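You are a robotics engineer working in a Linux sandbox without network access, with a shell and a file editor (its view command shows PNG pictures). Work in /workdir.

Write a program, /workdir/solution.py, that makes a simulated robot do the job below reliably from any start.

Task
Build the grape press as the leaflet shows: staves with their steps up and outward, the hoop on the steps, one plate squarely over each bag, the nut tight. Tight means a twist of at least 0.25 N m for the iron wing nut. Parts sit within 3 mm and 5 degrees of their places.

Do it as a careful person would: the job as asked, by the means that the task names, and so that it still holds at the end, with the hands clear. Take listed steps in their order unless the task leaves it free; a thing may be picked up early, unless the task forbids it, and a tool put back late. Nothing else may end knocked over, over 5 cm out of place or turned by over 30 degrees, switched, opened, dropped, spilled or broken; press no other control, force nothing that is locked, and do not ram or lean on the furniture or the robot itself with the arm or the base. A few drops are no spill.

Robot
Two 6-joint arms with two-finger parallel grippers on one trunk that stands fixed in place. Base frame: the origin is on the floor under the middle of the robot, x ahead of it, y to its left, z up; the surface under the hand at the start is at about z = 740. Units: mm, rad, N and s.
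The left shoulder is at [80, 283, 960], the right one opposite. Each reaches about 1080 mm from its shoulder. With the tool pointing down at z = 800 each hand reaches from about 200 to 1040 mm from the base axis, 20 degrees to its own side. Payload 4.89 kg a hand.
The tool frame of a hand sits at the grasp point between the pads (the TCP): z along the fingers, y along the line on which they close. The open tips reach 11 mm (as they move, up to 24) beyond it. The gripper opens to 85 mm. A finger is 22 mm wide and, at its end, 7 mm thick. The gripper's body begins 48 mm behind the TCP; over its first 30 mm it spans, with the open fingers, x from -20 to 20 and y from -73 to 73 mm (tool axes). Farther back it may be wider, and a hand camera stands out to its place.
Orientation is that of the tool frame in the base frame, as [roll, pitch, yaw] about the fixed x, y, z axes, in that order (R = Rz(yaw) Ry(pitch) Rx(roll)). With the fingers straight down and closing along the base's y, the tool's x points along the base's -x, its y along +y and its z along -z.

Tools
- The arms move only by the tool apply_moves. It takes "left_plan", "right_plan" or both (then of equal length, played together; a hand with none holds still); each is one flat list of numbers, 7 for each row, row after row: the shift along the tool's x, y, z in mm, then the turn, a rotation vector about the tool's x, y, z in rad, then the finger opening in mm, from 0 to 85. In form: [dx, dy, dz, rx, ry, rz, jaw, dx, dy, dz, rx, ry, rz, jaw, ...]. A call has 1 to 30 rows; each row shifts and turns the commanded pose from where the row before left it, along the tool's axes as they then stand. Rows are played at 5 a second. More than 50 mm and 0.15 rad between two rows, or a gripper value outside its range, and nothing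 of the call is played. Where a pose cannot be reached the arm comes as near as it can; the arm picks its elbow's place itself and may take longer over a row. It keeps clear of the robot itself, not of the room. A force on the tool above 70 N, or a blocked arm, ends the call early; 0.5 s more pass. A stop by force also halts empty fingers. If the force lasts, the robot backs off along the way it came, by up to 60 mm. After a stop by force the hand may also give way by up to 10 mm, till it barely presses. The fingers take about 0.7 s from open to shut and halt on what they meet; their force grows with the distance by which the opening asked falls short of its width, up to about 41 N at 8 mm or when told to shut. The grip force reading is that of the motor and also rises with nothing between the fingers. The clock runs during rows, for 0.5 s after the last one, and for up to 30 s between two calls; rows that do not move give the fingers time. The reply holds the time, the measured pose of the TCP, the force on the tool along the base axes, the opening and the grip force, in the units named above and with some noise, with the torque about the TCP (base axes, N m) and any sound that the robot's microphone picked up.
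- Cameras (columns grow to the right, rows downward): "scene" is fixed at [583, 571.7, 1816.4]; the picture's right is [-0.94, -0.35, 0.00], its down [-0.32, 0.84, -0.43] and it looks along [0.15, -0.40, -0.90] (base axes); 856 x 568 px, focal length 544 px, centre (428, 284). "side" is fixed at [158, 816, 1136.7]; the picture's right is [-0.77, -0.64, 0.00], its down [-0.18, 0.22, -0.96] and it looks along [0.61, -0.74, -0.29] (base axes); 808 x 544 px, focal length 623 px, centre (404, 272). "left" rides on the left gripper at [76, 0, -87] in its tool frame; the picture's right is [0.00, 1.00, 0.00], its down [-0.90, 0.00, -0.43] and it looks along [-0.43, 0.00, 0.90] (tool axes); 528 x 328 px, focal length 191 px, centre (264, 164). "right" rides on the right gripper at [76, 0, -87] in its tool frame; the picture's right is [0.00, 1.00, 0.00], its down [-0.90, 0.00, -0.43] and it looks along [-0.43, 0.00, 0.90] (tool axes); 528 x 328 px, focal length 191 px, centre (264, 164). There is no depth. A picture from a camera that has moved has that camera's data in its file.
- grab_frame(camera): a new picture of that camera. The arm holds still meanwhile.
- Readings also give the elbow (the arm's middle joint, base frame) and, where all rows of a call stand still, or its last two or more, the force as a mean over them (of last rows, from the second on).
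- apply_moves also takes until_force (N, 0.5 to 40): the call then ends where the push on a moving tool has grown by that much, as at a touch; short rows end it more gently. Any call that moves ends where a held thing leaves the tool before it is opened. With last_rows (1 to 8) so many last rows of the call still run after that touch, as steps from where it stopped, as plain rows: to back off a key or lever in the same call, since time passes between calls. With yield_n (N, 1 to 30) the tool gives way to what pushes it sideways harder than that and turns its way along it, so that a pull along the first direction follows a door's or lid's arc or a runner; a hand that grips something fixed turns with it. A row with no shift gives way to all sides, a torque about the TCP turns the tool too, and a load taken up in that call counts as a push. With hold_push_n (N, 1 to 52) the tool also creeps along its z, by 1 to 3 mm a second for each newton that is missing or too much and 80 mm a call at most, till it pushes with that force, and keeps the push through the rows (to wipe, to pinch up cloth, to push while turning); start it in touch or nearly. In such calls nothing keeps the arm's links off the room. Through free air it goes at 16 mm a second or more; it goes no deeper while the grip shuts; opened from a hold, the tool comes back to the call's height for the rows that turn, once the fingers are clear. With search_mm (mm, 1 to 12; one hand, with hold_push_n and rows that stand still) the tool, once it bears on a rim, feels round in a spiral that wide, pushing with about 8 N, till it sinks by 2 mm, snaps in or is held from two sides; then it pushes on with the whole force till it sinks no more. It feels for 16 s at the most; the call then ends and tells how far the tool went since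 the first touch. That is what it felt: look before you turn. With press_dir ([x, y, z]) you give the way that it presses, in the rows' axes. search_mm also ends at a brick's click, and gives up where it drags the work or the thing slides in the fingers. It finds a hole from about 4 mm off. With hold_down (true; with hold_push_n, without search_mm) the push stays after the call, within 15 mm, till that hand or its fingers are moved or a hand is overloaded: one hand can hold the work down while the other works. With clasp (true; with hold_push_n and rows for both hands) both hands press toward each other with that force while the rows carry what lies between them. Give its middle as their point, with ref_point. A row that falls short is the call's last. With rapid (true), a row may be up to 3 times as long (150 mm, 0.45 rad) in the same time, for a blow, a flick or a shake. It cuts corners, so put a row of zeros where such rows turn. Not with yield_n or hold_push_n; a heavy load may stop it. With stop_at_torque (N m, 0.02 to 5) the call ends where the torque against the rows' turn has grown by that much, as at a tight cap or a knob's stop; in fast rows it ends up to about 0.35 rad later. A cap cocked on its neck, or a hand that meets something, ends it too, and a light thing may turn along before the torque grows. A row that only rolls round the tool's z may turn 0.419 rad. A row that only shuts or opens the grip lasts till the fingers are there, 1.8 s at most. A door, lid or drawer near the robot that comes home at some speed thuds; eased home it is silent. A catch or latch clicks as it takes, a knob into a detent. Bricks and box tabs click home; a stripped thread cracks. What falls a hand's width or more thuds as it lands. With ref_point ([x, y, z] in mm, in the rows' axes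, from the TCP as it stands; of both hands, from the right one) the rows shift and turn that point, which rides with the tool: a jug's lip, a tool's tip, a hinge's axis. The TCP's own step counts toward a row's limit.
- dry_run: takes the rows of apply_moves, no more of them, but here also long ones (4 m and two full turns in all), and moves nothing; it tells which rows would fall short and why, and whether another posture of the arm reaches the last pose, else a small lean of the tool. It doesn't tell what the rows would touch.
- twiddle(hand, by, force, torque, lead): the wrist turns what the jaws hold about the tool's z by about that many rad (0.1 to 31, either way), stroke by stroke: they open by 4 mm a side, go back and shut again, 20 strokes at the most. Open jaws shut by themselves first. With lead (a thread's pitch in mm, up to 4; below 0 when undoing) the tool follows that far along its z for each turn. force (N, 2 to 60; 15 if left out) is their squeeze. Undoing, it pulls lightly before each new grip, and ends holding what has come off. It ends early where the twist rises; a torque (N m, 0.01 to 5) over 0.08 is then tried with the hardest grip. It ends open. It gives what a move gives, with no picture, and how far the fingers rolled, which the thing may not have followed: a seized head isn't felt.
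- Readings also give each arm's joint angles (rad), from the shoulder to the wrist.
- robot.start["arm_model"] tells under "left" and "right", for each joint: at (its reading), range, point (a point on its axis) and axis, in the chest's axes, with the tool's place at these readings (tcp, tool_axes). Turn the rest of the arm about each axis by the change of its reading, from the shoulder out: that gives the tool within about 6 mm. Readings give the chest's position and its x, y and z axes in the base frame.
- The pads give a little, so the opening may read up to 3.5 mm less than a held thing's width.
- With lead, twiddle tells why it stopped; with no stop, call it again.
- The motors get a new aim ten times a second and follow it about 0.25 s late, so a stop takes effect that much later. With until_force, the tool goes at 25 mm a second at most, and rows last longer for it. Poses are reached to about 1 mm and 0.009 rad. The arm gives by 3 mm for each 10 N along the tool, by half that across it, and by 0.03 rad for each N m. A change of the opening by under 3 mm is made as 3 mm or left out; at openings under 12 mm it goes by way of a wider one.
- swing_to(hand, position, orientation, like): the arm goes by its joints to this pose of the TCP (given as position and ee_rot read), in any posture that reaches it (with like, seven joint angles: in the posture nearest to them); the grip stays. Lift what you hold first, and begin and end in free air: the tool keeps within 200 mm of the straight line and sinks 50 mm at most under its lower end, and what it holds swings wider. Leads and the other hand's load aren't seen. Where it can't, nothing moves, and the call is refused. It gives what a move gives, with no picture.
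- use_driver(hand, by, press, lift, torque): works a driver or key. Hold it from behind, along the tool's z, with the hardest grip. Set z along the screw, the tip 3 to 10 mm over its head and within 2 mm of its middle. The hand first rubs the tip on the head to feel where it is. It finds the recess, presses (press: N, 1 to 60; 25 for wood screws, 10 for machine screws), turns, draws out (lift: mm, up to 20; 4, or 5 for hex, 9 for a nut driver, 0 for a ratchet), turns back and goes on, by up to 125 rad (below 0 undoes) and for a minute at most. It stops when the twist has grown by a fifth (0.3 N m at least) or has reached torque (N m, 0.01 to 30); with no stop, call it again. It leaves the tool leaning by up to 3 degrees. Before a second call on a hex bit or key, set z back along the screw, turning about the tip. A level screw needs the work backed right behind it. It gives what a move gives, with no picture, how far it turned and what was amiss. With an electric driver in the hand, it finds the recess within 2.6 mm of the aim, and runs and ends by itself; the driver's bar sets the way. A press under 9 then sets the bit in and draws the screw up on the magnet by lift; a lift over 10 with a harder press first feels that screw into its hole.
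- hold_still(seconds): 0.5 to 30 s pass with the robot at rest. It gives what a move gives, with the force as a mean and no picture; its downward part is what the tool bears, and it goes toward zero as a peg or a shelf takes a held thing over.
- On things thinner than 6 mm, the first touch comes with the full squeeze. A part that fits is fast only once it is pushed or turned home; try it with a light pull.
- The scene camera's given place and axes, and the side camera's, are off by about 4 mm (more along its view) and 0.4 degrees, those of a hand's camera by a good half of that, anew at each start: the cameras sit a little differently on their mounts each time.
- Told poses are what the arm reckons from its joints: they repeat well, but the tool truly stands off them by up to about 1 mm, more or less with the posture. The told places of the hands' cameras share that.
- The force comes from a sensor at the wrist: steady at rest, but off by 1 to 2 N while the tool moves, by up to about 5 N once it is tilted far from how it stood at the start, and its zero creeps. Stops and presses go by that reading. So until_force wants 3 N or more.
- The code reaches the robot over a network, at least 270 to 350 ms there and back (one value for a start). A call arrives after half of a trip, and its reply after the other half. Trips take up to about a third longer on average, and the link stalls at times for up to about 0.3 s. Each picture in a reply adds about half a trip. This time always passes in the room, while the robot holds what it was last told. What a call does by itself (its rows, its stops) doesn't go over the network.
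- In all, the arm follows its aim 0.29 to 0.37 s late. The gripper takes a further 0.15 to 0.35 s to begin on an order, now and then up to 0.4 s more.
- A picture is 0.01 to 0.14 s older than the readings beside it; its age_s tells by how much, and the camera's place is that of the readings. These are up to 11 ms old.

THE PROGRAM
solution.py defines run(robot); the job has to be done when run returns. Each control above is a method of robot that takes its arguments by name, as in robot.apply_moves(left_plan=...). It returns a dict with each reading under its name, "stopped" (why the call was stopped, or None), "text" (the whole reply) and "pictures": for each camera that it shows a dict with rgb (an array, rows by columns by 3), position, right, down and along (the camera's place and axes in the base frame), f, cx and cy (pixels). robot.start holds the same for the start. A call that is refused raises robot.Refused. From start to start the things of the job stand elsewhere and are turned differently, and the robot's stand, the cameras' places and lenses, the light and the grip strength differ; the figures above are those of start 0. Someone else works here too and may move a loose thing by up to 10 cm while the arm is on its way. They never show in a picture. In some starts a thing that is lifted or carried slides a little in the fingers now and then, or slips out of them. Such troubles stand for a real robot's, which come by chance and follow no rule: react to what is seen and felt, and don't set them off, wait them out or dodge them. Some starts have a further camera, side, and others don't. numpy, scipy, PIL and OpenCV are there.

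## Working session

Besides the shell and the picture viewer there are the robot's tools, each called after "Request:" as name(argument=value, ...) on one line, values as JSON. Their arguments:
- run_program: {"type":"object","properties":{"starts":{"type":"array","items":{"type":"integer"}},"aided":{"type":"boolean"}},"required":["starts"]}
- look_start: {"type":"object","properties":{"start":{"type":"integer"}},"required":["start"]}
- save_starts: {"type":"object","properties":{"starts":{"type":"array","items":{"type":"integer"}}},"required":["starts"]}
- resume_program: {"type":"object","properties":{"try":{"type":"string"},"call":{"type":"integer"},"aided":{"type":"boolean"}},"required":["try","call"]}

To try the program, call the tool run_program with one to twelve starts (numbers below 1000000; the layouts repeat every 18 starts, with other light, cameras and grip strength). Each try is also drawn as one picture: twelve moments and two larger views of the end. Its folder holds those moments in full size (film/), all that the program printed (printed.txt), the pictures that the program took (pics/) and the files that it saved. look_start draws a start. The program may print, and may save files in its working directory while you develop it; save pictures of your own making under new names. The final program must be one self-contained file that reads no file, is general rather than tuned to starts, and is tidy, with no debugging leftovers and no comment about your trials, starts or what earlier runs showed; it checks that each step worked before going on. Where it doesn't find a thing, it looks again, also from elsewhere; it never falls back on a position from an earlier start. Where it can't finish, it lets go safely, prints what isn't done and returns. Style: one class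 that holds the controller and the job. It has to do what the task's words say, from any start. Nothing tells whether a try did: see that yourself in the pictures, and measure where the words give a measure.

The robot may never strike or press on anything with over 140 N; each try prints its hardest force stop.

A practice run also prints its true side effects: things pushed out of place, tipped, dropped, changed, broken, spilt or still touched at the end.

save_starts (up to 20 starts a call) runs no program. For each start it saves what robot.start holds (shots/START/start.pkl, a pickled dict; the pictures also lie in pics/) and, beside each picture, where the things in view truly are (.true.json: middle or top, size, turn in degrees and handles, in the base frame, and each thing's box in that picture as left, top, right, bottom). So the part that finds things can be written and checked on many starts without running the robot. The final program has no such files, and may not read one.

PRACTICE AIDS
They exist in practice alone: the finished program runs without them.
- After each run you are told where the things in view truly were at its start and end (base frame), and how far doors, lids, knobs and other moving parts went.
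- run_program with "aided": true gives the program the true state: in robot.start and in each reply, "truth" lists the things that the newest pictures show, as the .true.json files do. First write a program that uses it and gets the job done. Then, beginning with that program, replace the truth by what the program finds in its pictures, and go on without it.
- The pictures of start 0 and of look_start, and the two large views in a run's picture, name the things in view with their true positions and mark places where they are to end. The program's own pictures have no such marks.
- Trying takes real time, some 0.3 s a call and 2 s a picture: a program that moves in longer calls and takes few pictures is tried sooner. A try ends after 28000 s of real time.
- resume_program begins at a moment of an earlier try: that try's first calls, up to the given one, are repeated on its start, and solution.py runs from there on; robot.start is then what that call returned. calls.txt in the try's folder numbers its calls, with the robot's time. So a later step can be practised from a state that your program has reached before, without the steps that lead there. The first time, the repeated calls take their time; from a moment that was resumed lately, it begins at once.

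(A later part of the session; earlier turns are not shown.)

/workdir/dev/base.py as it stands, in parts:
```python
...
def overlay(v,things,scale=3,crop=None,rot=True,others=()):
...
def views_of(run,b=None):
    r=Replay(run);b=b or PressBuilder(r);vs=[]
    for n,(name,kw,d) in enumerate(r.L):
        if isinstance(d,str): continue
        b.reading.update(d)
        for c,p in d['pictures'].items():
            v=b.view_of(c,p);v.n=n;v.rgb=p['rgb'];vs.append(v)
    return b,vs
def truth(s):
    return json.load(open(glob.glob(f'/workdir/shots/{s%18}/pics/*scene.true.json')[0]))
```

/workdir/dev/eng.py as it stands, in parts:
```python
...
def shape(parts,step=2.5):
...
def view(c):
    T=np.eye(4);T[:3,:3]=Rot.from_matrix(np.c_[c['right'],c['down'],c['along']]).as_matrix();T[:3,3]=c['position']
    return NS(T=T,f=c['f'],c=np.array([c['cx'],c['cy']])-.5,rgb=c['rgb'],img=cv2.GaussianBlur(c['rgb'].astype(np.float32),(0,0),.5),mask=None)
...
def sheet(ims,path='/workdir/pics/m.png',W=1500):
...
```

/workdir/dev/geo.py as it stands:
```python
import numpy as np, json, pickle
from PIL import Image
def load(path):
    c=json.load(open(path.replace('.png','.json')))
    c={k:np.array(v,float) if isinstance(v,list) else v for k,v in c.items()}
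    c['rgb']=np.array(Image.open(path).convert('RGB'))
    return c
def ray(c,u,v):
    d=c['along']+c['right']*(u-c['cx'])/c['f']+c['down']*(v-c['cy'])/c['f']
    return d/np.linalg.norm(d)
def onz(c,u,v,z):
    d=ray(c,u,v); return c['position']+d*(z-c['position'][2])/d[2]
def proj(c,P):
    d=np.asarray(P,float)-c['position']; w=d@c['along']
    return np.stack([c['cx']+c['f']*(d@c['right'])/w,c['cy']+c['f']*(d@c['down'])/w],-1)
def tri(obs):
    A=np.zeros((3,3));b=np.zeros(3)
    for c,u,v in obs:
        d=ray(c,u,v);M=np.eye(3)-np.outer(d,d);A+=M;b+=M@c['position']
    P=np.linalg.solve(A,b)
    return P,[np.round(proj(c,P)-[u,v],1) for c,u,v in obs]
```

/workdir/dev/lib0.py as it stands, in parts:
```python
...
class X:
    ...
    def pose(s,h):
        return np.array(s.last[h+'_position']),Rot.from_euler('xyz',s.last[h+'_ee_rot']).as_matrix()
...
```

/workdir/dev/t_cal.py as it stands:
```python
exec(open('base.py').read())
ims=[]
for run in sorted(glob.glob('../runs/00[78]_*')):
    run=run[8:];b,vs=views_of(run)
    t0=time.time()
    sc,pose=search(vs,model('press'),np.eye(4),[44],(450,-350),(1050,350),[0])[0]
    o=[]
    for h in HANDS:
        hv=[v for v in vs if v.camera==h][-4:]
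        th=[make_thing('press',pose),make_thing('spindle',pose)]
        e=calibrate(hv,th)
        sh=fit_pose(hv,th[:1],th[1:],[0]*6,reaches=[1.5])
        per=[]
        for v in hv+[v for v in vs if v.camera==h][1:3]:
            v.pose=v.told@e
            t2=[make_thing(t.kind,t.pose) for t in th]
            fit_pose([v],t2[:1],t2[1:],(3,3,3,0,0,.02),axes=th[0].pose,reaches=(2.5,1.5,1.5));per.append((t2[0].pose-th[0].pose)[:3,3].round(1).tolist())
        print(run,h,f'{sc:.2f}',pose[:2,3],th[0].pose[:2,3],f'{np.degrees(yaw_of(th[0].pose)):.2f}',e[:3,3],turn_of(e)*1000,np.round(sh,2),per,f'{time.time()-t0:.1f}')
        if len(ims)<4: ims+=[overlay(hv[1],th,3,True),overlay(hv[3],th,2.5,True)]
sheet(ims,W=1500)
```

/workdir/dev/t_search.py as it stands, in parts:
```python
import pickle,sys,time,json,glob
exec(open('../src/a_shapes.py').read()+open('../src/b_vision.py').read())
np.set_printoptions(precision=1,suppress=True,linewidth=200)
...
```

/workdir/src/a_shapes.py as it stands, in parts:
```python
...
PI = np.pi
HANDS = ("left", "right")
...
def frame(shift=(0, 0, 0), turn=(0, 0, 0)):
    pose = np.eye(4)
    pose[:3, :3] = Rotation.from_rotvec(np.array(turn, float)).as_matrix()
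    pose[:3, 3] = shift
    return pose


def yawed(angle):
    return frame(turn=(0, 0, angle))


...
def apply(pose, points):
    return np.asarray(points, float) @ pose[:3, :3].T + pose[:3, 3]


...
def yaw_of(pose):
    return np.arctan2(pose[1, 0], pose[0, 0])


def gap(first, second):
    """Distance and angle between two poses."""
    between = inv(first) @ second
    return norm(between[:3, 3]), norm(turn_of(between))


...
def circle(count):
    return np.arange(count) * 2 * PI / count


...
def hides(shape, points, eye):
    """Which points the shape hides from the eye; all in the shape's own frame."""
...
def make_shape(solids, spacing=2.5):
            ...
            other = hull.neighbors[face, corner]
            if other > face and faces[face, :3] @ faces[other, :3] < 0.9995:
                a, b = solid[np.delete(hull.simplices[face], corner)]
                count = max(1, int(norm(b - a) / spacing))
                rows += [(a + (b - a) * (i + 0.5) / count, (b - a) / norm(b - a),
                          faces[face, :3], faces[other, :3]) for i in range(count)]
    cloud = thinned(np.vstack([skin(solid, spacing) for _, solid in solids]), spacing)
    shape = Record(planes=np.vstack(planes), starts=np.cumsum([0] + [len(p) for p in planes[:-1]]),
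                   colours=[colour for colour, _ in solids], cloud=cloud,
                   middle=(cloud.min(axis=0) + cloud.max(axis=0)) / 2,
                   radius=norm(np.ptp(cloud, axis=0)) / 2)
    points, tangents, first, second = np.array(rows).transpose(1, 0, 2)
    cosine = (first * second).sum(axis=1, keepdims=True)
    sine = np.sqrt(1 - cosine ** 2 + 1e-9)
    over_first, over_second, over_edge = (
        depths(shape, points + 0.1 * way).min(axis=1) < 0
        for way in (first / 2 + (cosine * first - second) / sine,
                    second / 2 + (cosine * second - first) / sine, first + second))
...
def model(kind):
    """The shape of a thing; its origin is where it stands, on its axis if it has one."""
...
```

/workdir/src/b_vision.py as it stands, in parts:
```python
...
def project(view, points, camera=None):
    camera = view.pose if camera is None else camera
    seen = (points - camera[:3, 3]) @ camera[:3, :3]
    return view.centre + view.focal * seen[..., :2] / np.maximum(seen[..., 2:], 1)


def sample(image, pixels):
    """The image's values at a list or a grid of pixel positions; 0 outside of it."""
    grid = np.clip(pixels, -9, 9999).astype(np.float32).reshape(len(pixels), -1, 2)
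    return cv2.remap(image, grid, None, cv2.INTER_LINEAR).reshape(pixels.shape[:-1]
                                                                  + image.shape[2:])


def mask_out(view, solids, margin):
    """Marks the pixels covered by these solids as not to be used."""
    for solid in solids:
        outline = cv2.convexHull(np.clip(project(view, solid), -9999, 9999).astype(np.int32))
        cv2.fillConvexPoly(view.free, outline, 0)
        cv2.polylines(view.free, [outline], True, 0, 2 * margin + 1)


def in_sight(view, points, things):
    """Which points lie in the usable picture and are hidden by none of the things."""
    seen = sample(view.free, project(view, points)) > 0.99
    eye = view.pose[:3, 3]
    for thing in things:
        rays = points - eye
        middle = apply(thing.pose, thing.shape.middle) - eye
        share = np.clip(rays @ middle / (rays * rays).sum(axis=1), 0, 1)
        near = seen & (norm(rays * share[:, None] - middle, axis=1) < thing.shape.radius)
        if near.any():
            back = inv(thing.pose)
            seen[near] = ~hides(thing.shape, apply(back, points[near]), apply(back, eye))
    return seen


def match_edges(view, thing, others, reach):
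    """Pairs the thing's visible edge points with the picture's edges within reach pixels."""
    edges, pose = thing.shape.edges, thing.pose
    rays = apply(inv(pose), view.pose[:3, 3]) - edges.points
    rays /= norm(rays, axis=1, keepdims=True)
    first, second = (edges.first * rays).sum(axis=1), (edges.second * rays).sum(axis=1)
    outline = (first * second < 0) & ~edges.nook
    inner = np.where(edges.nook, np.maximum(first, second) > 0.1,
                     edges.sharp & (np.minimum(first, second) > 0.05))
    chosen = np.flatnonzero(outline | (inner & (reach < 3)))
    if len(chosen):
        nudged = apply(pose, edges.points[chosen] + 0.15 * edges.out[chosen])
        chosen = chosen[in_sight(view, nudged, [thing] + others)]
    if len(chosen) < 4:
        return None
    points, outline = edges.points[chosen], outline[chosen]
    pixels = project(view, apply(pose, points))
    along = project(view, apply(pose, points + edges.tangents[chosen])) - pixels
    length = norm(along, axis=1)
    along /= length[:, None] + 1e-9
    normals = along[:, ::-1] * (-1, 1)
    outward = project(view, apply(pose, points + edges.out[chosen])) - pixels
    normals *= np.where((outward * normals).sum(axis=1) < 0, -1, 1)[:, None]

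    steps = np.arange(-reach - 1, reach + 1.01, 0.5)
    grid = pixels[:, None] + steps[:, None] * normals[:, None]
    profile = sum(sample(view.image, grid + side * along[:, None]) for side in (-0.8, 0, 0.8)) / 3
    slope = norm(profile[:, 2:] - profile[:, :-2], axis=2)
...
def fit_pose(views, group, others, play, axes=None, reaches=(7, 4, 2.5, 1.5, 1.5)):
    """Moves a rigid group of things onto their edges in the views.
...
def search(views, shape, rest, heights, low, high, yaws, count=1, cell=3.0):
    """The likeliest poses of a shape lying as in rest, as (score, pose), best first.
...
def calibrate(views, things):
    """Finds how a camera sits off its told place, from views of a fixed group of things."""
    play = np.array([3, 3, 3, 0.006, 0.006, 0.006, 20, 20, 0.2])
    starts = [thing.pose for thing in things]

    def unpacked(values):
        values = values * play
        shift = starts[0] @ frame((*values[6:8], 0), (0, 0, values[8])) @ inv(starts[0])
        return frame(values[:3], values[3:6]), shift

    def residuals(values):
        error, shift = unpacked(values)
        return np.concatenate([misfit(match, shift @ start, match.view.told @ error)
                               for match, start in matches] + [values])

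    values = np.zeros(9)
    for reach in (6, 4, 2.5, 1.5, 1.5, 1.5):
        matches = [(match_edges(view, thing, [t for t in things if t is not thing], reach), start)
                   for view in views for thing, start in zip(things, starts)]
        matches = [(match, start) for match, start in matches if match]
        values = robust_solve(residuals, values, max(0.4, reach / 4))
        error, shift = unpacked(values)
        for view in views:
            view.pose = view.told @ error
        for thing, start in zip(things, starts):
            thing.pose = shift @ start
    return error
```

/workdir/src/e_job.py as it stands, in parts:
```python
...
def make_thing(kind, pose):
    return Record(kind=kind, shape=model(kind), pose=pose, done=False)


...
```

View /workdir/pics/m.png

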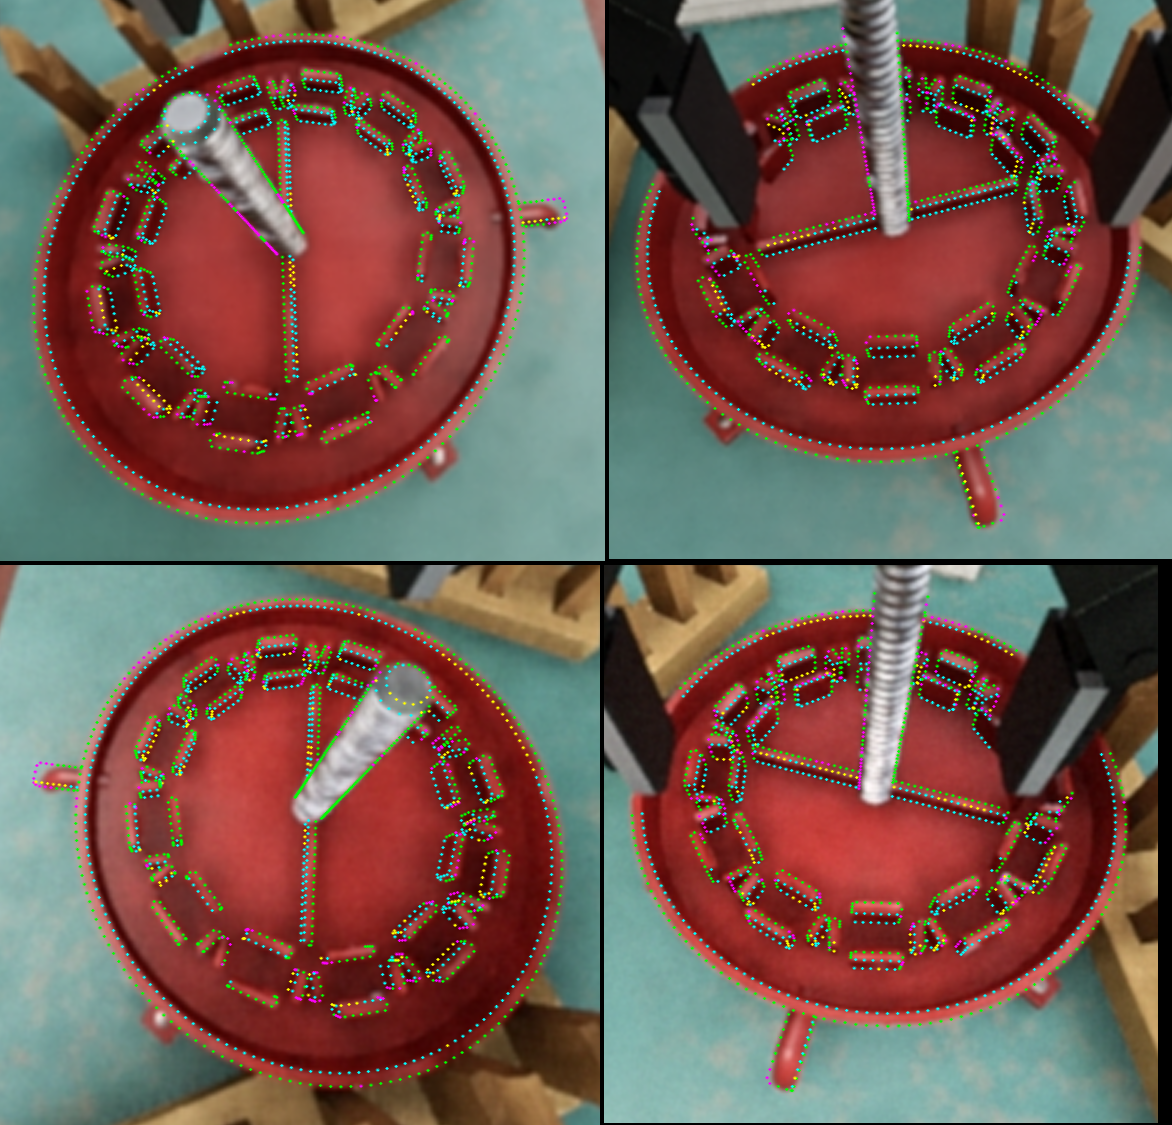

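```bash
cd /workdir; python - <<'EOF'
s=open('src/b_vision.py').read()
a=s.index('    edges, pose = thing.shape.edges, thing.pose');b=s.index('    pixels = project(view, apply(pose, points))\n    along')
s=s[:a]+'''    edges, pose = thing.shape.edges, thing.pose
    eye = apply(inv(pose), view.pose[:3, 3])
    rays = (eye - edges.points) / norm(eye - edges.points, axis=1, keepdims=True)
    first, second = (edges.first * rays).sum(axis=1), (edges.second * rays).sum(axis=1)
    outline = (first * second < 0) & ~edges.nook
    inner = np.where(edges.nook, np.maximum(first, second) > 0.1,
                     edges.sharp & (np.minimum(first, second) > 0.05))
    chosen = np.flatnonzero(outline | inner)
    nudged = edges.points + 0.15 * edges.out
    chosen = chosen[in_sight(view, apply(pose, nudged[chosen]), [thing] + others)]
    outline = outline[chosen]
    outline[outline] = ~hides(thing.shape, (nudged - 300 * rays)[chosen[outline]], eye)
    if reach > 3:
        chosen, outline = chosen[outline], outline[outline]
    if len(chosen) < 4:
        return None
    points = edges.points[chosen]
'''+s[b:]
s=s.replace('''    seen = sample(view.free, project(view, points)) > 0.99
''','''    if not len(points):
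        return np.zeros(0, bool)
    seen = sample(view.free, project(view, points)) > 0.99
''')
s=s.replace("for reach in (6, 4, 2.5, 1.5, 1.5, 1.5):","for reach in (10, 6, 3.5, 2, 1.5, 1.5):")
open('src/b_vision.py','w').write(s)
s=open('dev/t_cal.py').read()
s=s.replace("hv=[v for v in vs if v.camera==h][-4:]","hv=[v for v in vs if v.camera==h][-6:]").replace("for v in hv+[v for v in vs if v.camera==h][1:3]:","for v in hv:")
open('dev/t_cal.py','w').write(s)
EOF
cd dev; python t_cal.py
```

```text
007_start0 left 0.64 [750.   4.] [750.32  -0.91] -0.03 [-1.48  0.19  0.86] [1.   0.65 4.01] [   0.77 1038.65] [[-0.2, 0.1, 0.3], [-0.0, 0.2, 0.8], [-0.1, 0.1, -0.2], [0.2, -0.0, 0.0], [-0.1, 0.0, -0.1], [-0.0, -0.0, -0.1]] 2.9
007_start0 right 0.64 [750.   4.] [750.72  -0.4 ] -0.05 [-0.12  1.05 -3.3 ] [-0.1  -1.81  0.74] [   0.74 1039.77] [[-0.2, 0.2, -0.3], [-0.0, -0.4, 0.8], [0.1, 0.2, 0.4], [0.1, -0.0, 0.0], [-0.2, 0.0, -0.1], [-0.1, 0.1, -0.0]] 5.3
008_start1 left 0.56 [807. 106.] [800.47 101.44] -0.02 [-0.83 -2.33  1.21] [-2.67 -4.43 -1.27] [   0.78 1039.72] [[-0.1, 0.1, -0.0], [-0.0, 0.3, 0.7], [-0.2, 0.0, 0.7], [-0.2, -0.1, -0.3], [0.2, -0.0, 0.0], [0.1, 0.1, 0.2]] 2.5
008_start1 right 0.56 [807. 106.] [799.26 100.  ] 0.06 [ 0.08  2.3  -2.2 ] [ 1.16  1.32 -3.89] [   0.74 1042.22] [[-0.3, -0.5, 0.3], [0.0, -0.3, 1.1], [0.1, 0.1, -0.4], [-0.2, 0.0, 0.4], [0.0, 0.1, 0.0], [-0.0, 0.1, 0.0]] 4.8
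008_start11 left 0.67 [807. -56.] [799.98 -50.15] -0.02 [-1.64  0.55  0.84] [0.3  3.44 0.83] [   0.8  1066.14] [[-0.1, -0.2, -0.2], [-0.0, 0.0, 0.2], [-0.1, 0.0, 0.1], [-0.2, 0.0, 0.2], [-0.1, -0.1, 0.0], [-0.1, 0.2, 0.4]] 2.6
008_start11 right 0.67 [807. -56.] [799.35 -51.54] 0.02 [-1.66 -0.59 -0.7 ] [ 1.54 -2.28  3.01] [   0.81 1049.66] [[0.1, 0.7, -0.8], [-0.1, 0.1, 0.1], [-0.0, -0.1, -0.1], [0.0, 0.1, 0.1], [0.0, -0.1, -0.1], [-0.0, 0.0, 0.0]] 5.0
008_start13 left 0.56 [651.  49.] [651.49  50.8 ] -0.02 [ 0.55 -1.94  1.82] [ 4.   -2.11 -2.65] [   0.79 1036.76] [[-0.2, 0.4, 0.3], [-0.1, 0.0, 0.8], [-0.2, 0.1, 0.4], [0.1, -0.0, -0.2], [-0.1, 0.1, -0.2], [-0.1, -0.1, 0.1]] 2.7
008_start13 right 0.56 [651.  49.] [649.6  51.6] 0.04 [ 3.24  0.78 -2.62] [-0.89  0.96 -4.93] [   0.83 1037.76] [[-0.1, 0.2, 0.1], [-0.2, -0.4, 0.3], [0.1, 0.0, -0.1], [0.0, -0.1, 0.2], [-0.2, 0.1, -0.3], [-0.0, 0.1, 0.0]] 5.0
008_start16 left 0.64 [654.   4.] [649.94   0.41] 0.01 [-1.27  0.6  -1.59] [-0.72 -0.79  5.37] [   0.66 1036.97] [[0.1, -0.4, -0.4], [-0.0, -0.1, 0.4], [-0.0, 0.3, -0.0], [0.1, 0.0, -0.2], [-0.1, -0.0, -0.1], [-0.0, 0.1, -0.0]] 2.5
008_start16 right 0.64 [654.   4.] [649.35   0.7 ] -0.01 [-0.13 -2.56 -3.86] [ 1.    0.61 -2.51] [   0.85 1041.29] [[-0.0, 0.2, -0.2], [0.0, -0.0, -0.2], [0.0, 0.1, -0.0], [-0.2, -0.1, 0.3], [-0.0, 0.0, 0.0], [0.1, 0.1, -0.0]] 4.8
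008_start2 left 0.65 [654. 103.] [649.47  99.64] -0.01 [-0.33  0.7  -2.09] [ 0.3  -2.68 -3.99] [   0.77 1055.05] [[-0.1, -0.1, -0.1], [-0.1, 0.2, 0.8], [0.0, 0.1, -0.1], [-0.0, -0.1, 0.1], [0.0, 0.0, 0.1], [-0.0, 0.1, -0.1]] 2.3
008_start2 right 0.65 [654. 103.] [649.27  98.56] 0.03 [ 0.79 -1.21 -3.25] [-1.03  2.6   4.87] [   0.72 1047.25] [[-0.0, 0.5, -0.6], [-0.1, -0.3, 1.0], [-0.0, 0.0, -0.1], [-0.1, 0.1, 0.2], [-0.0, 0.0, -0.1], [0.0, -0.0, 0.2]] 4.6
008_start5 left 0.53 [657.  16.] [650.02  -0.44] -0.03 [-0.44 -1.09  3.01] [ 2.28 -2.49  3.25] [   0.84 1047.2 ] [[0.1, -0.1, 0.0], [-0.3, 0.1, 0.0], [0.1, 0.0, -0.0], [0.0, -0.1, 0.1], [0.0, 0.0, 0.0], [-0.0, 0.1, 0.0]] 2.4
008_start5 right 0.53 [657.  16.] [649.98  -0.08] 0.03 [ 0.76 -2.95  1.99] [-0.55 -4.04 -5.99] [   0.84 1045.86] [[0.1, 0.7, -0.3], [-0.2, -0.3, 0.1], [0.0, -0.1, -0.2], [-0.1, 0.0, 0.1], [0.0, -0.1, -0.1], [-0.2, 0.0, 0.4]] 4.8
008_start6 left 0.58 [645.  46.] [650.27  49.86] 0.01 [-1.84 -0.39  5.81] [-0.08  3.83  3.17] [   0.83 1037.9 ] [[-0.1, -0.4, 0.0], [0.1, 0.4, 0.3], [0.1, 0.0, -0.3], [-0.0, 0.0, 0.3], [-0.1, -0.0, 0.1], [-0.0, 0.1, -0.1]] 2.4
008_start6 right 0.58 [645.  46.] [650.78  49.97] 0.09 [ 0.48 -1.3   1.48] [ 2.07 -3.18  0.64] [   0.76 1041.48] [[-0.1, 0.1, 0.1], [-0.2, -0.5, 0.3], [0.1, 0.0, 0.0], [0.0, 0.1, -0.1], [0.0, -0.0, -0.1], [-0.1, 0.0, 0.2]] 4.6
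008_start9 left 0.60 [708. -89.] [ 700.25 -100.22] -0.05 [0.06 2.87 2.78] [2.31 0.29 0.7 ] [   0.85 1047.27] [[-0.0, -0.0, 0.0], [-0.1, -0.1, 0.1], [-0.1, 0.1, -0.1], [0.0, -0.0, 0.2], [-0.0, 0.0, -0.0], [0.0, -0.0, -0.1]] 2.4
008_start9 right 0.60 [708. -89.] [699.32 -99.24] 0.03 [-3.64 -2.19  4.38] [ 0.37  0.39 -1.14] [   0.81 1045.62] [[-0.1, 0.0, 0.1], [0.0, -0.2, 0.2], [-0.0, 0.1, 0.3], [0.1, -0.1, -0.1], [-0.2, -0.0, 0.0], [-0.0, 0.1, -0.1]] 4.6
```

```bash
cd /workdir; python - <<'EOF'
s=open('src/a_shapes.py').read()
s=s.replace("colours=[colour for colour, _ in solids], cloud=cloud,","colours=[colour for colour, _ in solids], cloud=cloud,\n                   solids=[solid for _, solid in solids],")
open('src/a_shapes.py','w').write(s)
s=open('src/b_vision.py').read()
s=s.replace('''def mask_out(view, solids, margin):
    """Marks the pixels covered by these solids as not to be used."""
    for solid in solids:
        outline = cv2.convexHull(np.clip(project(view, solid), -9999, 9999).astype(np.int32))
        cv2.fillConvexPoly(view.free, outline, 0)
        cv2.polylines(view.free, [outline], True, 0, 2 * margin + 1)
''','''def mask_out(view, mask, solids, margin):
    """Clears the pixels of the mask that these solids cover."""
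    for solid in solids:
        if ((solid - view.pose[:3, 3]) @ view.pose[:3, 2]).min() > 5:
            pixels = np.clip(project(view, solid), -9999, 9999).round().astype(np.int32)
            cv2.fillConvexPoly(mask, cv2.convexHull(pixels), 0)
            cv2.polylines(mask, [cv2.convexHull(pixels)], True, 0, 2 * margin + 1)


def unexplained(view, things):
    """The view without the pixels that known things account for."""
    rest = Record(**vars(view))
    rest.free = view.free.copy()
    for thing in things:
        mask_out(view, rest.free, [apply(thing.pose, solid) for solid in thing.shape.solids], 1)
    return rest
''')
open('src/b_vision.py','w').write(s)
s=open('src/e_job.py').read()
s=s.replace("mask_out(view, solids","mask_out(view, view.free, solids")
open('src/e_job.py','w').write(s)
EOF
cd dev; cat > t_find.py <<'EOF'
exec(open('base.py').read())
CUTS={'rack':[19],'block':[10,24],'plate':[11,35],'bag':[42],'hoop':[3,13],'nut':[19],'leaflet':[4],'jug':[40,120]}
N={'rack':2,'bag':2,'plate':2}
Y={'rack':circle(120)[:60]+PI/2,'bag':circle(48),'hoop':circle(72)[:36],'plate':circle(48),'block':[0],'nut':circle(48)[:24],'leaflet':np.radians(np.arange(-40,41,2)),'jug':[0]}
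ims=[]
for run in sorted(glob.glob('../runs/00[78]_*'))[int(sys.argv[1]):int(sys.argv[2])]:
    run=run[8:];b,vs=views_of(run);s=int(run.split('start')[1]);tr=truth(s)
    tr=tr['things'] if isinstance(tr,dict) else tr
    sc,pose=search(vs,model('press'),np.eye(4),[44],(450,-350),(1050,350),[0])[0]
    known=[make_thing('press',pose),make_thing('spindle',pose)];near=[]
    for h in HANDS:
        hv=[v for v in vs if v.camera==h]
        e=calibrate(hv[-6:],known);hv[0].pose=hv[0].told@e;near+=hv[1:]
    print(run)
    m=pose[:2,3]
    for k in CUTS:
        t0=time.time()
        cands=search([unexplained(v,known) for v in vs],model(k),np.eye(4),CUTS[k],m+(-220,-640),m+(500,640),Y[k],N.get(k,1)+2)
        o=[];res=[]
        for sc,p in cands:
            for flip in ((0,PI) if k=='rack' else (0,)):
                g=[make_thing(k,p@yawed(flip))]
                if k=='rack': g+=[make_thing('stave',g[0].pose@frame(((i-2.5)*46,0,6))) for i in range(6)]
                sh,n=fit_pose(near,g,known,(8,8,0,0,0,0.0 if k in('block','jug') else .15))
                res.append((sc+sh,g));o.append(f'{sc:.2f}+{sh:.2f}({n:.0f},{gap(p@yawed(flip),g[0].pose)[0]:.0f})')
        res.sort(key=lambda r:-r[0]);new=[];err=[]
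        for _,g in res:
            if len(new)<N.get(k,1) and all(gap(g[0].pose,x[0].pose)[0]>30 for x in new): new.append(g)
        for g in new:
            known+=g
            for t in g[-1:]:
                c=apply(t.pose,t.shape.middle);d=[np.array(x.get('middle'))-c for x in tr if 'middle' in x];i=np.argmin(norm(d,axis=1))
                err.append(f"{d[i][:2].round(1)} {(tr[i]['turned_deg'] if 'turned_deg' in tr[i] else [v for kk,v in tr[i].items() if 'turn' in kk][0])-np.degrees(yaw_of(t.pose)):.1f}" if norm(d[i])<20 else f'@{t.pose[:2,3]-m} {np.degrees(yaw_of(t.pose)):.0f}')
        print(' ',k,' '.join(o),err,f'{time.time()-t0:.1f}s')
    ims+=[overlay(near[i],known[2:],1.4,others=known[:2]) for i in(1,7)]
sheet(ims,W=1500)
EOF
python t_find.py 0 4
```

```text
007_start0Traceback (most recent call last):
  File "/workdir/dev/t_find.py", line 32, in <module>
    c=apply(t.pose,t.shape.middle);d=[np.array(x.get('middle'))-c for x in tr if 'middle' in x];i=np.argmin(norm(d,axis=1))
                                                                                                            ~~~~^^^^^^^^^^
    return sqrt(add.reduce(s, axis=axis, keepdims=keepdims))
                ~~~~~~~~~~^^^^^^^^^^^^^^^^^^^^^^^^^^^^^^^^^
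numpy.exceptions.AxisError: axis 1 is out of bounds for array of dimension 1
```

View /workdir/pics/m.png

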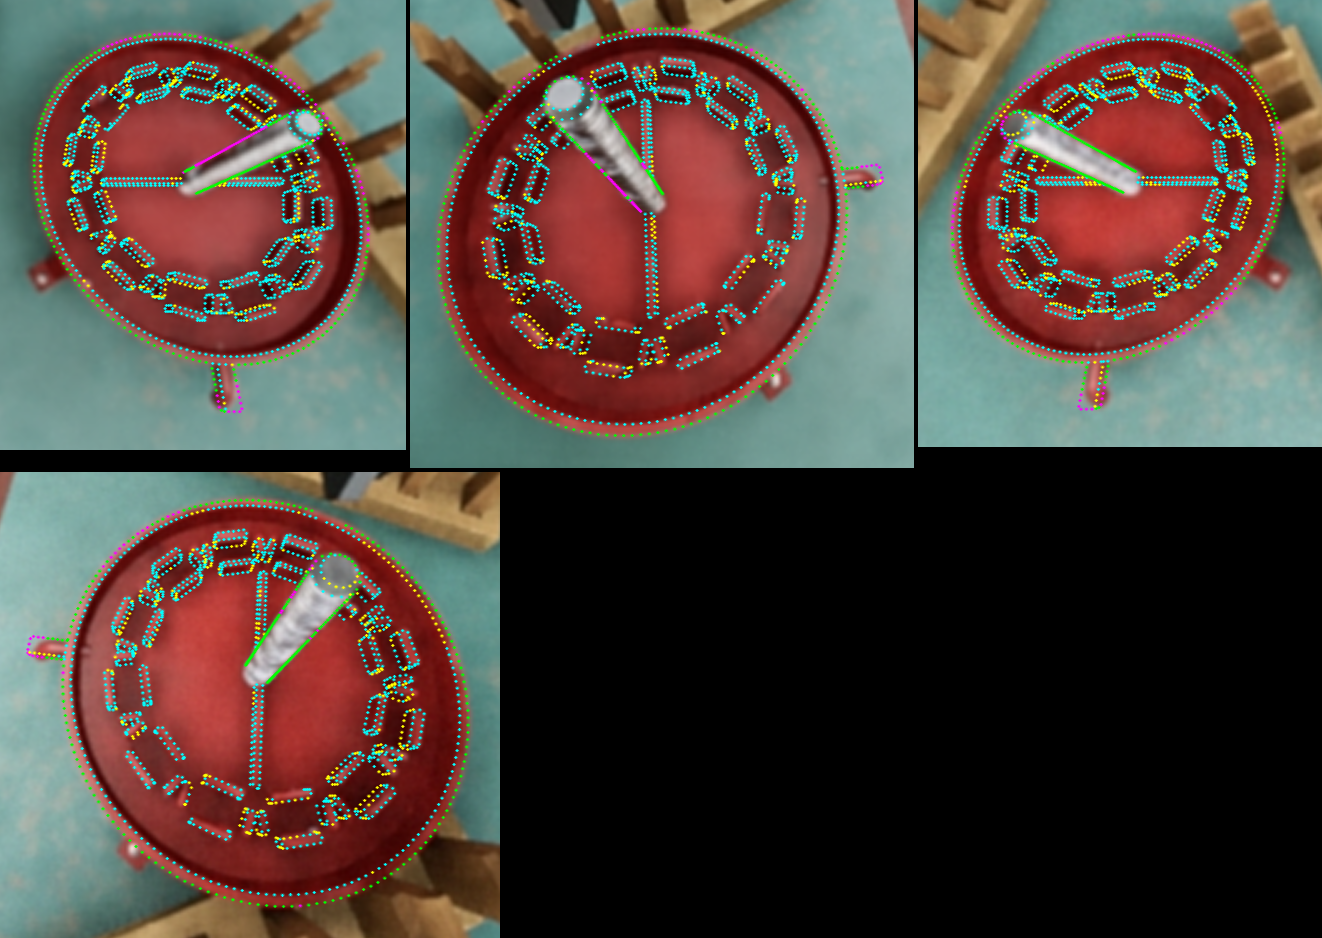

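```bash
cd /workdir; head -c 700 shots/0/pics/000_scene.true.json; echo; python -c "
import json;t=json.load(open('shots/0/pics/000_scene.true.json'));print(type(t));print([x for x in (t if isinstance(t,list) else t['things'])][-4:])"
```

```text
{"time_s": 0.0, "things": [{"name": "stave", "centre": [689.0, 220.0, 796.0], "size": [14.0, 29.0, 100.0], "yaw": 165.0, "tilt": 0, "foot_top_z": [746.0, 846.0], "box": [434, 327, 449, 357]}, {"name": "stave", "centre": [733.0, 208.0, 796.0], "size": [14.0, 29.0, 100.0], "yaw": 165.0, "tilt": 0, "foot_top_z": [746.0, 846.0], "box": [415, 314, 430, 344]}, {"name": "stave", "centre": [778.0, 196.0, 796.0], "size": [14.0, 29.0, 100.0], "yaw": 165.0, "tilt": 0, "foot_top_z": [746.0, 846.0], "box": [396, 301, 412, 332]}, {"name": "stave", "centre": [822.0, 183.0, 796.0], "size": [14.0, 29.0, 100.0], "yaw": 165.0, "tilt": 0, "foot_top_z": [746.0, 846.0], "box": [378, 288, 394, 320]}, {"name": "sta
<class 'dict'>
[{'name': 'iron hoop', 'centre': [768.0, 419.0, 748.0], 'size': [212.0, 165.0, 17.0], 'yaw': -21.0, 'tilt': 0, 'foot_top_z': [740.0, 757.0], 'box': [323, 386, 410, 475]}, {'name': 'grape bag', 'centre': [587.0, 307.0, 765.0], 'size': [119.0, 44.0, 50.0], 'yaw': 79.0, 'tilt': 0, 'foot_top_z': [740.0, 790.0], 'box': [450, 375, 488, 429]}, {'name': 'half plate', 'centre': [878.0, -325.0, 759.0], 'size': [133.0, 66.0, 38.0], 'yaw': -21.0, 'tilt': 0, 'foot_top_z': [740.0, 778.0], 'box': [428, 111, 474, 148]}, {'name': 'grape bag', 'centre': [656.0, -400.0, 765.0], 'size': [119.0, 44.0, 50.0], 'yaw': -96.0, 'tilt': 0, 'foot_top_z': [740.0, 790.0], 'box': [529, 113, 557, 155]}]
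```

```bash
cd /workdir/dev; sed -i "s/x.get('middle'))-c for x in tr if 'middle' in x/x['centre'])-c for x in tr/; s/(tr\[i\]\['turned_deg'\] if 'turned_deg' in tr\[i\] else \[v for kk,v in tr\[i\].items() if 'turn' in kk\]\[0\])-np.degrees(yaw_of(t.pose))/(tr[i]['yaw']-np.degrees(yaw_of(t.pose))+45)%90-45/" t_find.py; python t_find.py 0 4
```

```text
007_start0
  rack 0.89+0.95(5173,3) 0.89+0.70(5148,3) 0.84+0.93(5171,0) 0.84+0.75(5171,1) 0.37+0.15(1817,9) 0.37+0.16(1797,8) 0.36+0.60(4511,5) 0.36+0.43(4501,5) ['[-0.2  0. ] -0.4', '[-0.4  1.2] 0.2'] 7.0s
  block 0.67+0.90(315,8) 0.29+0.18(624,15) 0.28+0.32(521,24) ['@[ 304.03 -375.98] 0'] 0.8s
  plate 0.76+0.95(553,7) 0.74+0.91(513,8) 0.42+0.33(587,20) 0.39+0.24(595,13) ['@[ 266.91 -192.23] 108', '[-0.2  0.7] 0.3'] 1.2s
  bag 0.85+0.50(657,8) 0.83+0.51(461,2) 0.69+0.30(441,6) 0.64+0.37(615,11) ['[ 0.7 -6.9] -1.9', '[0.4 0.1] -0.3'] 0.8s
  hoop 0.16+0.64(1394,6) 0.12+0.08(74,9) 0.11+0.16(560,5) ['[-0.7  1.4] -0.6'] 1.7s
  nut 0.67+0.38(15,17) 0.50+0.88(206,7) 0.29+0.23(41,13) ['@[  99.34 -522.28] 139'] 0.9s
  leaflet 0.58+0.88(344,4) 0.28+0.47(366,15) 0.28+0.48(237,3) ['@[254.55 185.89] -4'] 0.8s
  jug 0.54+0.88(58,44) 0.10+0.08(84,2) 0.08+0.03(60,4) ['@[ 490.03 -375.53] 0'] 0.5s
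008_start1
  rack 0.91+0.90(5232,4) 0.91+0.69(5240,3) 0.84+0.83(5539,1) 0.84+0.67(5502,1) 0.48+0.22(3054,6) 0.48+0.21(3119,5) 0.37+0.17(1750,3) 0.37+0.19(1772,2) ['[-0.  -0.8] 0.0', '[ 0.4 -0.2] -0.4'] 7.6s
  block 0.69+0.88(705,1) 0.32+0.34(549,12) 0.29+0.35(871,12) ['@[ 171.15 -132.84] 0'] 0.8s
  plate 0.81+0.84(913,4) 0.79+0.82(587,1) 0.41+0.29(946,2) 0.39+0.30(623,3) ['[-0.5 -1.2] -0.7', '@[  91.7  -318.58] 22'] 1.2s
  bag 0.89+0.57(1176,7) 0.85+0.49(654,8) 0.71+0.39(1008,5) 0.66+0.28(685,1) ['[ 0.3 -3.7] -1.2', '[1.6 1.7] 3.5'] 0.9s
  hoop 0.14+0.32(1586,5) 0.12+0.27(63,6) 0.11+0.06(1872,4) ['[-0.6 -2.7] 0.0'] 2.1s
  nut 0.62+0.00(23,2) 0.41+0.59(350,2) 0.22+0.08(429,3) ['@[-102.68 -441.34] 97'] 0.9s
  leaflet 0.60+0.89(295,1) 0.30+0.40(361,8) 0.25+0.55(217,14) ['@[269.1  224.75] -7'] 0.7s
  jug 0.55+0.87(64,23) 0.17+0.13(87,10) 0.08+0.20(60,7) ['@[ 483.2 -375.6] 0'] 0.5s
008_start11
  rack 0.94+0.92(5373,1) 0.94+0.72(5356,1) 0.93+0.94(5686,5) 0.93+0.76(5699,5) 0.36+0.60(4587,2) 0.36+0.48(4589,2) 0.35+0.62(3982,6) 0.35+0.49(3977,6) ['[0.6 0.1] 0.1', '[0.8 1. ] -0.3'] 7.2s
  block 0.72+0.88(768,1) 0.28+0.30(269,9) 0.26+0.36(566,16) ['@[192.08 -21.88] 0'] 0.8s
  plate 0.79+0.83(352,3) 0.76+0.93(644,2) 0.41+0.29(384,3) 0.38+0.25(727,12) ['@[ 100.06 -347.41] 107', '[1. 1.] -0.3'] 1.1s
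  bag 0.95+0.49(503,7) 0.83+0.48(573,9) 0.71+0.30(576,5) 0.70+0.35(594,6) ['[ 4.1 -5.1] -7.6', '[0.4 8.5] 7.4'] 0.8s
  hoop 0.12+0.09(84,12) 0.10+0.04(2490,3) 0.08+0.47(1575,9) ['[ 0.4 -0.1] -0.2'] 2.2s
  nut 0.69+0.61(21,14) 0.44+0.60(200,4) 0.15+0.22(8,15) ['@[-68.77  35.7 ] -2'] 0.8s
  leaflet 0.57+0.93(292,1) 0.36+0.21(238,9) 0.23+0.14(267,0) ['@[232.38 301.59] 3'] 0.7s
  jug 0.59+0.95(64,30) 0.12+0.11(113,18) 0.07+0.00(384,1) ['@[ 482.3  -364.08] 0'] 0.6s
008_start13
  rack 0.90+0.84(5675,1) 0.90+0.69(5656,1) 0.86+0.78(5470,3) 0.86+0.65(5465,2) 0.38+0.55(4395,4) 0.38+0.45(4427,4) 0.38+0.19(2366,6) 0.38+0.20(2330,4) ['[-0.1 -1.8] 0.1', '[ 0.2 -0.9] -0.4'] 8.4s
  block 0.73+0.78(470,4) 0.29+0.30(881,14) 0.26+0.28(665,8) ['@[  69.44 -381.65] 0'] 0.8s
  plate 0.83+0.82(760,6) 0.80+0.81(917,3) 0.41+0.30(918,2) 0.39+0.30(706,6) ['@[ 172.82 -136.54] -3', '[-0.6 -1.9] -0.6'] 1.3s
  bag 0.90+0.55(605,4) 0.86+0.54(479,2) 0.69+0.40(609,6) 0.68+0.34(460,8) ['[-0.  -3.3] -1.0', '[ 0.5 -0.9] 1.1'] 0.8s
  hoop 0.23+0.35(1765,3) 0.11+0.14(1386,7) 0.11+0.09(1270,16) ['[-0.8 -2.5] -0.1'] 1.7s
  nut 0.73+0.57(447,3) 0.30+0.44(72,9) 0.23+0.16(971,2) ['@[ 196.48 -251.55] 90'] 0.8s
  leaflet 0.61+0.95(267,1) 0.32+0.49(284,7) 0.27+0.60(194,2) ['@[320.72 225.  ] 1'] 0.7s
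  jug 0.51+0.92(61,27) 0.13+0.03(105,15) 0.07+0.00(278,14) ['@[ 488.16 -366.95] 0'] 0.5s
```

View /workdir/pics/m.png

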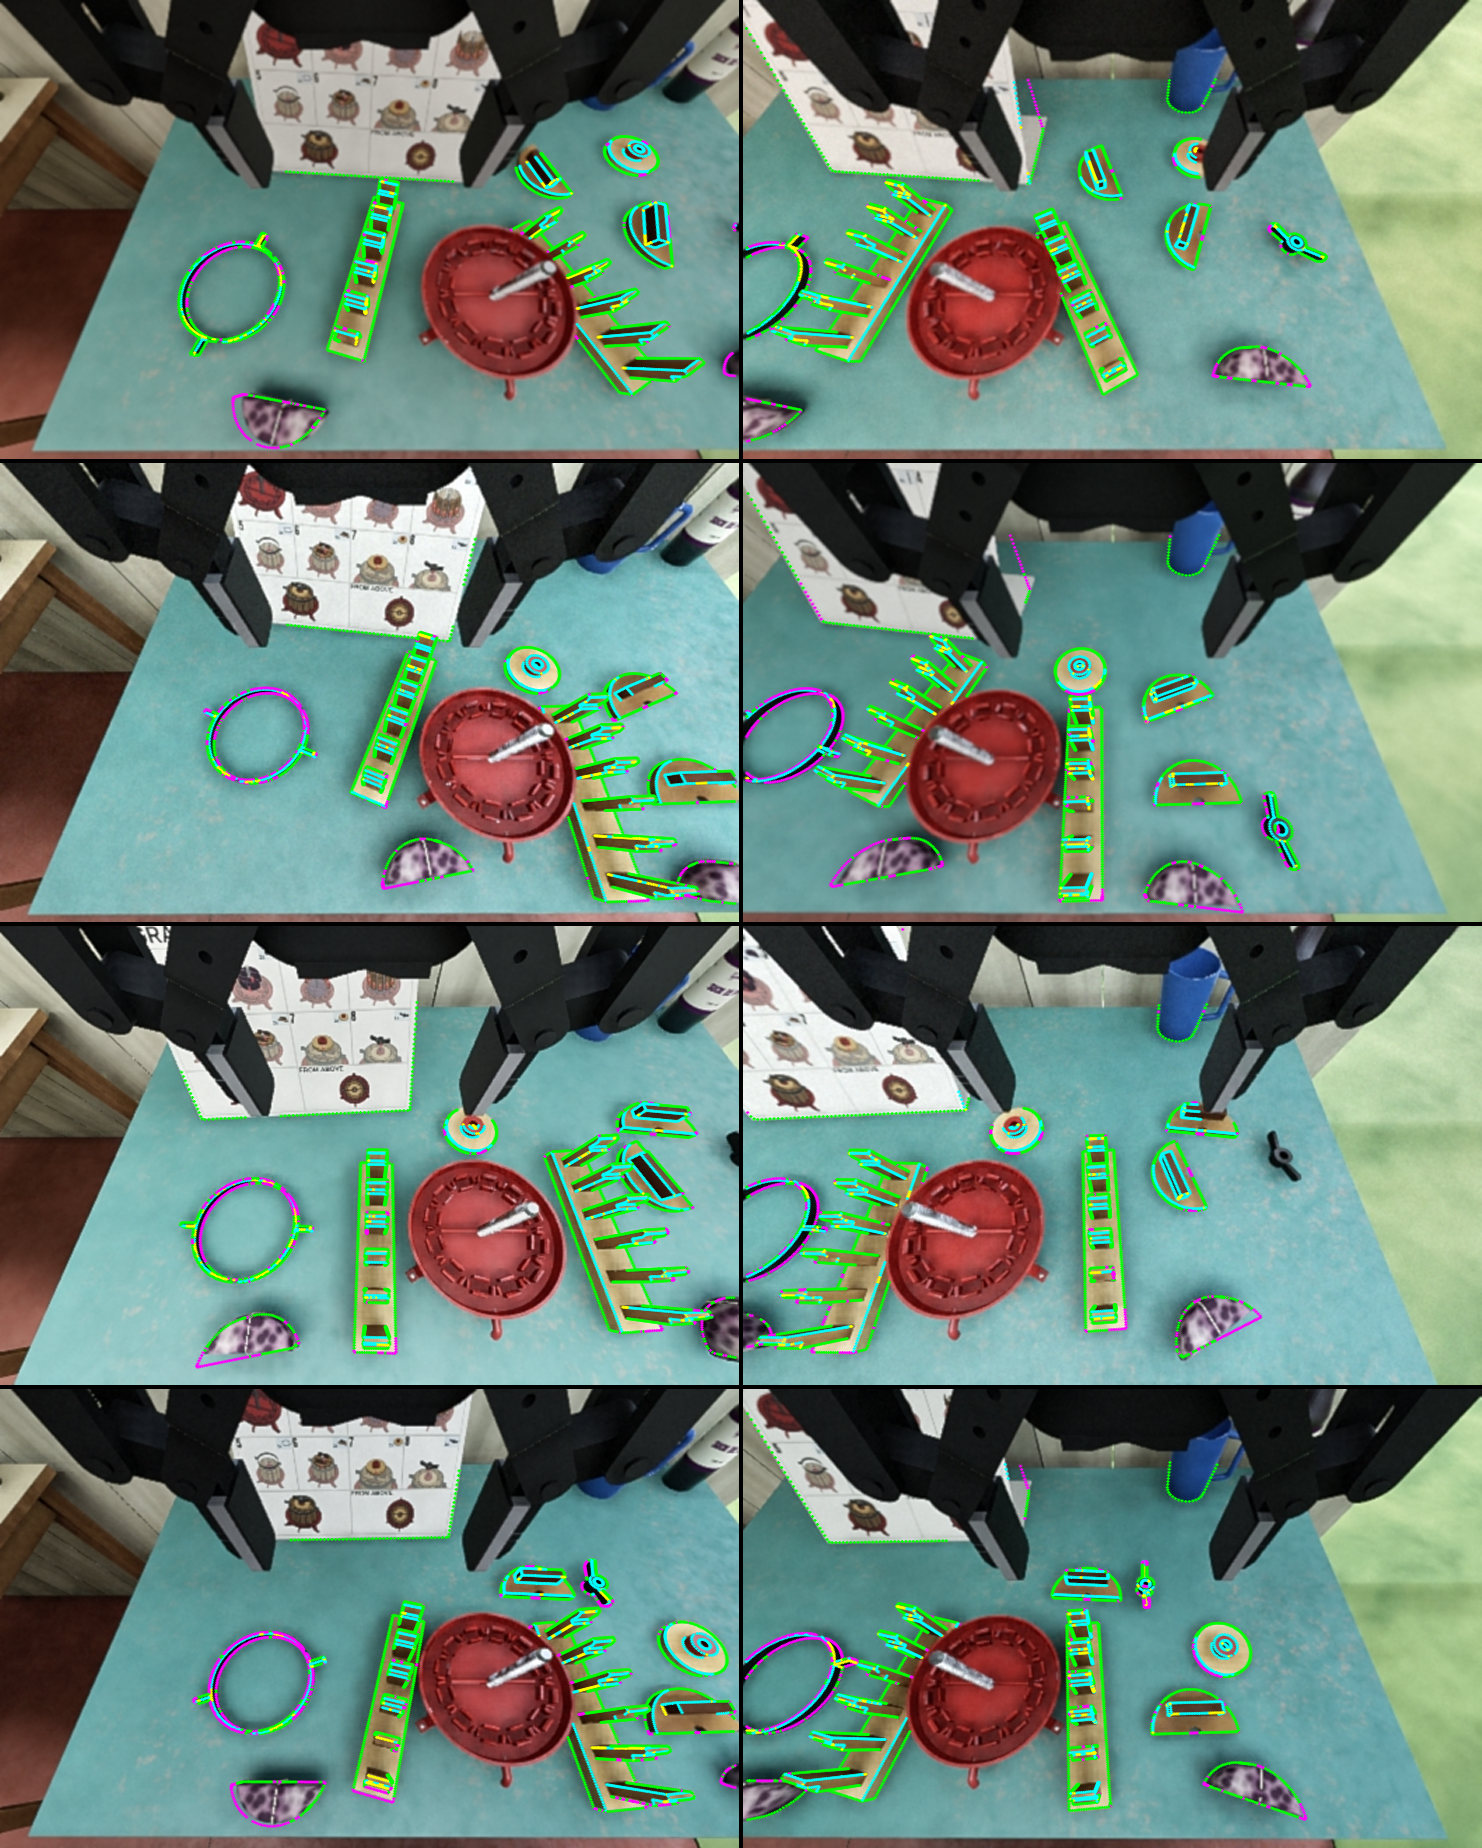

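```bash
cd /workdir/dev; cat > t_col.py <<'EOF'
exec(open('base.py').read())
ims=[]
for run in sorted(glob.glob('../runs/00[78]_*')):
    run=run[8:];b,vs=views_of(run);s=int(run.split('start')[1]);tr=truth(s)['things']
    for v in [[v for v in vs if v.camera=='left'][2],[v for v in vs if v.camera=='right'][2],vs[-1]]:
        L=np.log(v.image+8);f=np.dstack([L[...,0]-L[...,1],L[...,2]-L[...,1],L.mean(2)])
        t=f[(v.maps['table']>.9)];print(s,v.camera[0],'table',np.median(t,0),np.percentile(t[:,2],[2,98]),end=' | ')
    print()
    v=[v for v in vs if v.camera=='left'][1]
    for name,r in (('iron hoop',48),('grape bag',36)):
        c=max([x for x in tr if x['name']==name],key=lambda x:x['centre'][1])['centre'];u=project(v,np.array(c)).astype(int)
        sl=np.s_[max(u[1]-r,0):u[1]+r,max(u[0]-r,0):u[0]+r]
        if len(ims)<24:
            ims.append(cv2.resize(v.rgb[sl],None,fx=3,fy=3,interpolation=cv2.INTER_CUBIC))
            ims.append(cv2.resize((np.dstack([v.maps[k][sl] for k in('purple','table','iron')])*255).astype(np.uint8),None,fx=3,fy=3,interpolation=cv2.INTER_NEAREST))
sheet(ims,W=1600)
EOF
python t_col.py
```

```text
0 l table [-0.31 -0.04  4.95] [4.48 5.08] | 0 r table [-0.33 -0.03  5.03] [4.54 5.17] | 0 s table [-0.32 -0.05  4.94] [4.41 5.12] | 
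1 l table [-0.36 -0.    5.13] [4.56 5.28] | 1 r table [-0.38 -0.    4.96] [4.51 5.15] | 1 s table [-0.36 -0.07  4.89] [4.35 5.28] | 
11 l table [-0.33 -0.01  5.14] [4.66 5.27] | 11 r table [-0.37  0.01  5.11] [4.68 5.25] | 11 s table [-0.35 -0.02  5.22] [4.75 5.36] | 
13 l table [-0.41  0.    4.98] [4.5  5.12] | 13 r table [-0.45 -0.    4.89] [4.45 5.08] | 13 s table [-0.44  0.02  4.83] [4.41 5.28] | 
16 l table [-0.27 -0.05  5.23] [4.69 5.34] | 16 r table [-0.33 -0.02  5.03] [4.62 5.16] | 16 s table [-0.32 -0.03  5.2 ] [4.3  5.36] | 
2 l table [-0.31 -0.02  5.18] [4.7  5.29] | 2 r table [-0.36 -0.    5.09] [4.58 5.21] | 2 s table [-0.35 -0.    5.06] [4.23 5.25] | 
5 l table [-0.39  0.03  5.01] [4.55 5.18] | 5 r table [-0.39  0.01  4.96] [4.55 5.15] | 5 s table [-0.46  0.02  4.99] [4.51 5.38] | 
6 l table [-0.44 -0.03  4.89] [4.36 5.01] | 6 r table [-0.43 -0.01  4.98] [4.5  5.18] | 6 s table [-0.44 -0.02  4.83] [4.3  5.03] | 
9 l table [-0.42  0.01  4.93] [4.46 5.1 ] | 9 r table [-0.44  0.02  4.88] [4.43 5.1 ] | 9 s table [-0.45  0.01  4.9 ] [4.43 5.29] | 
```

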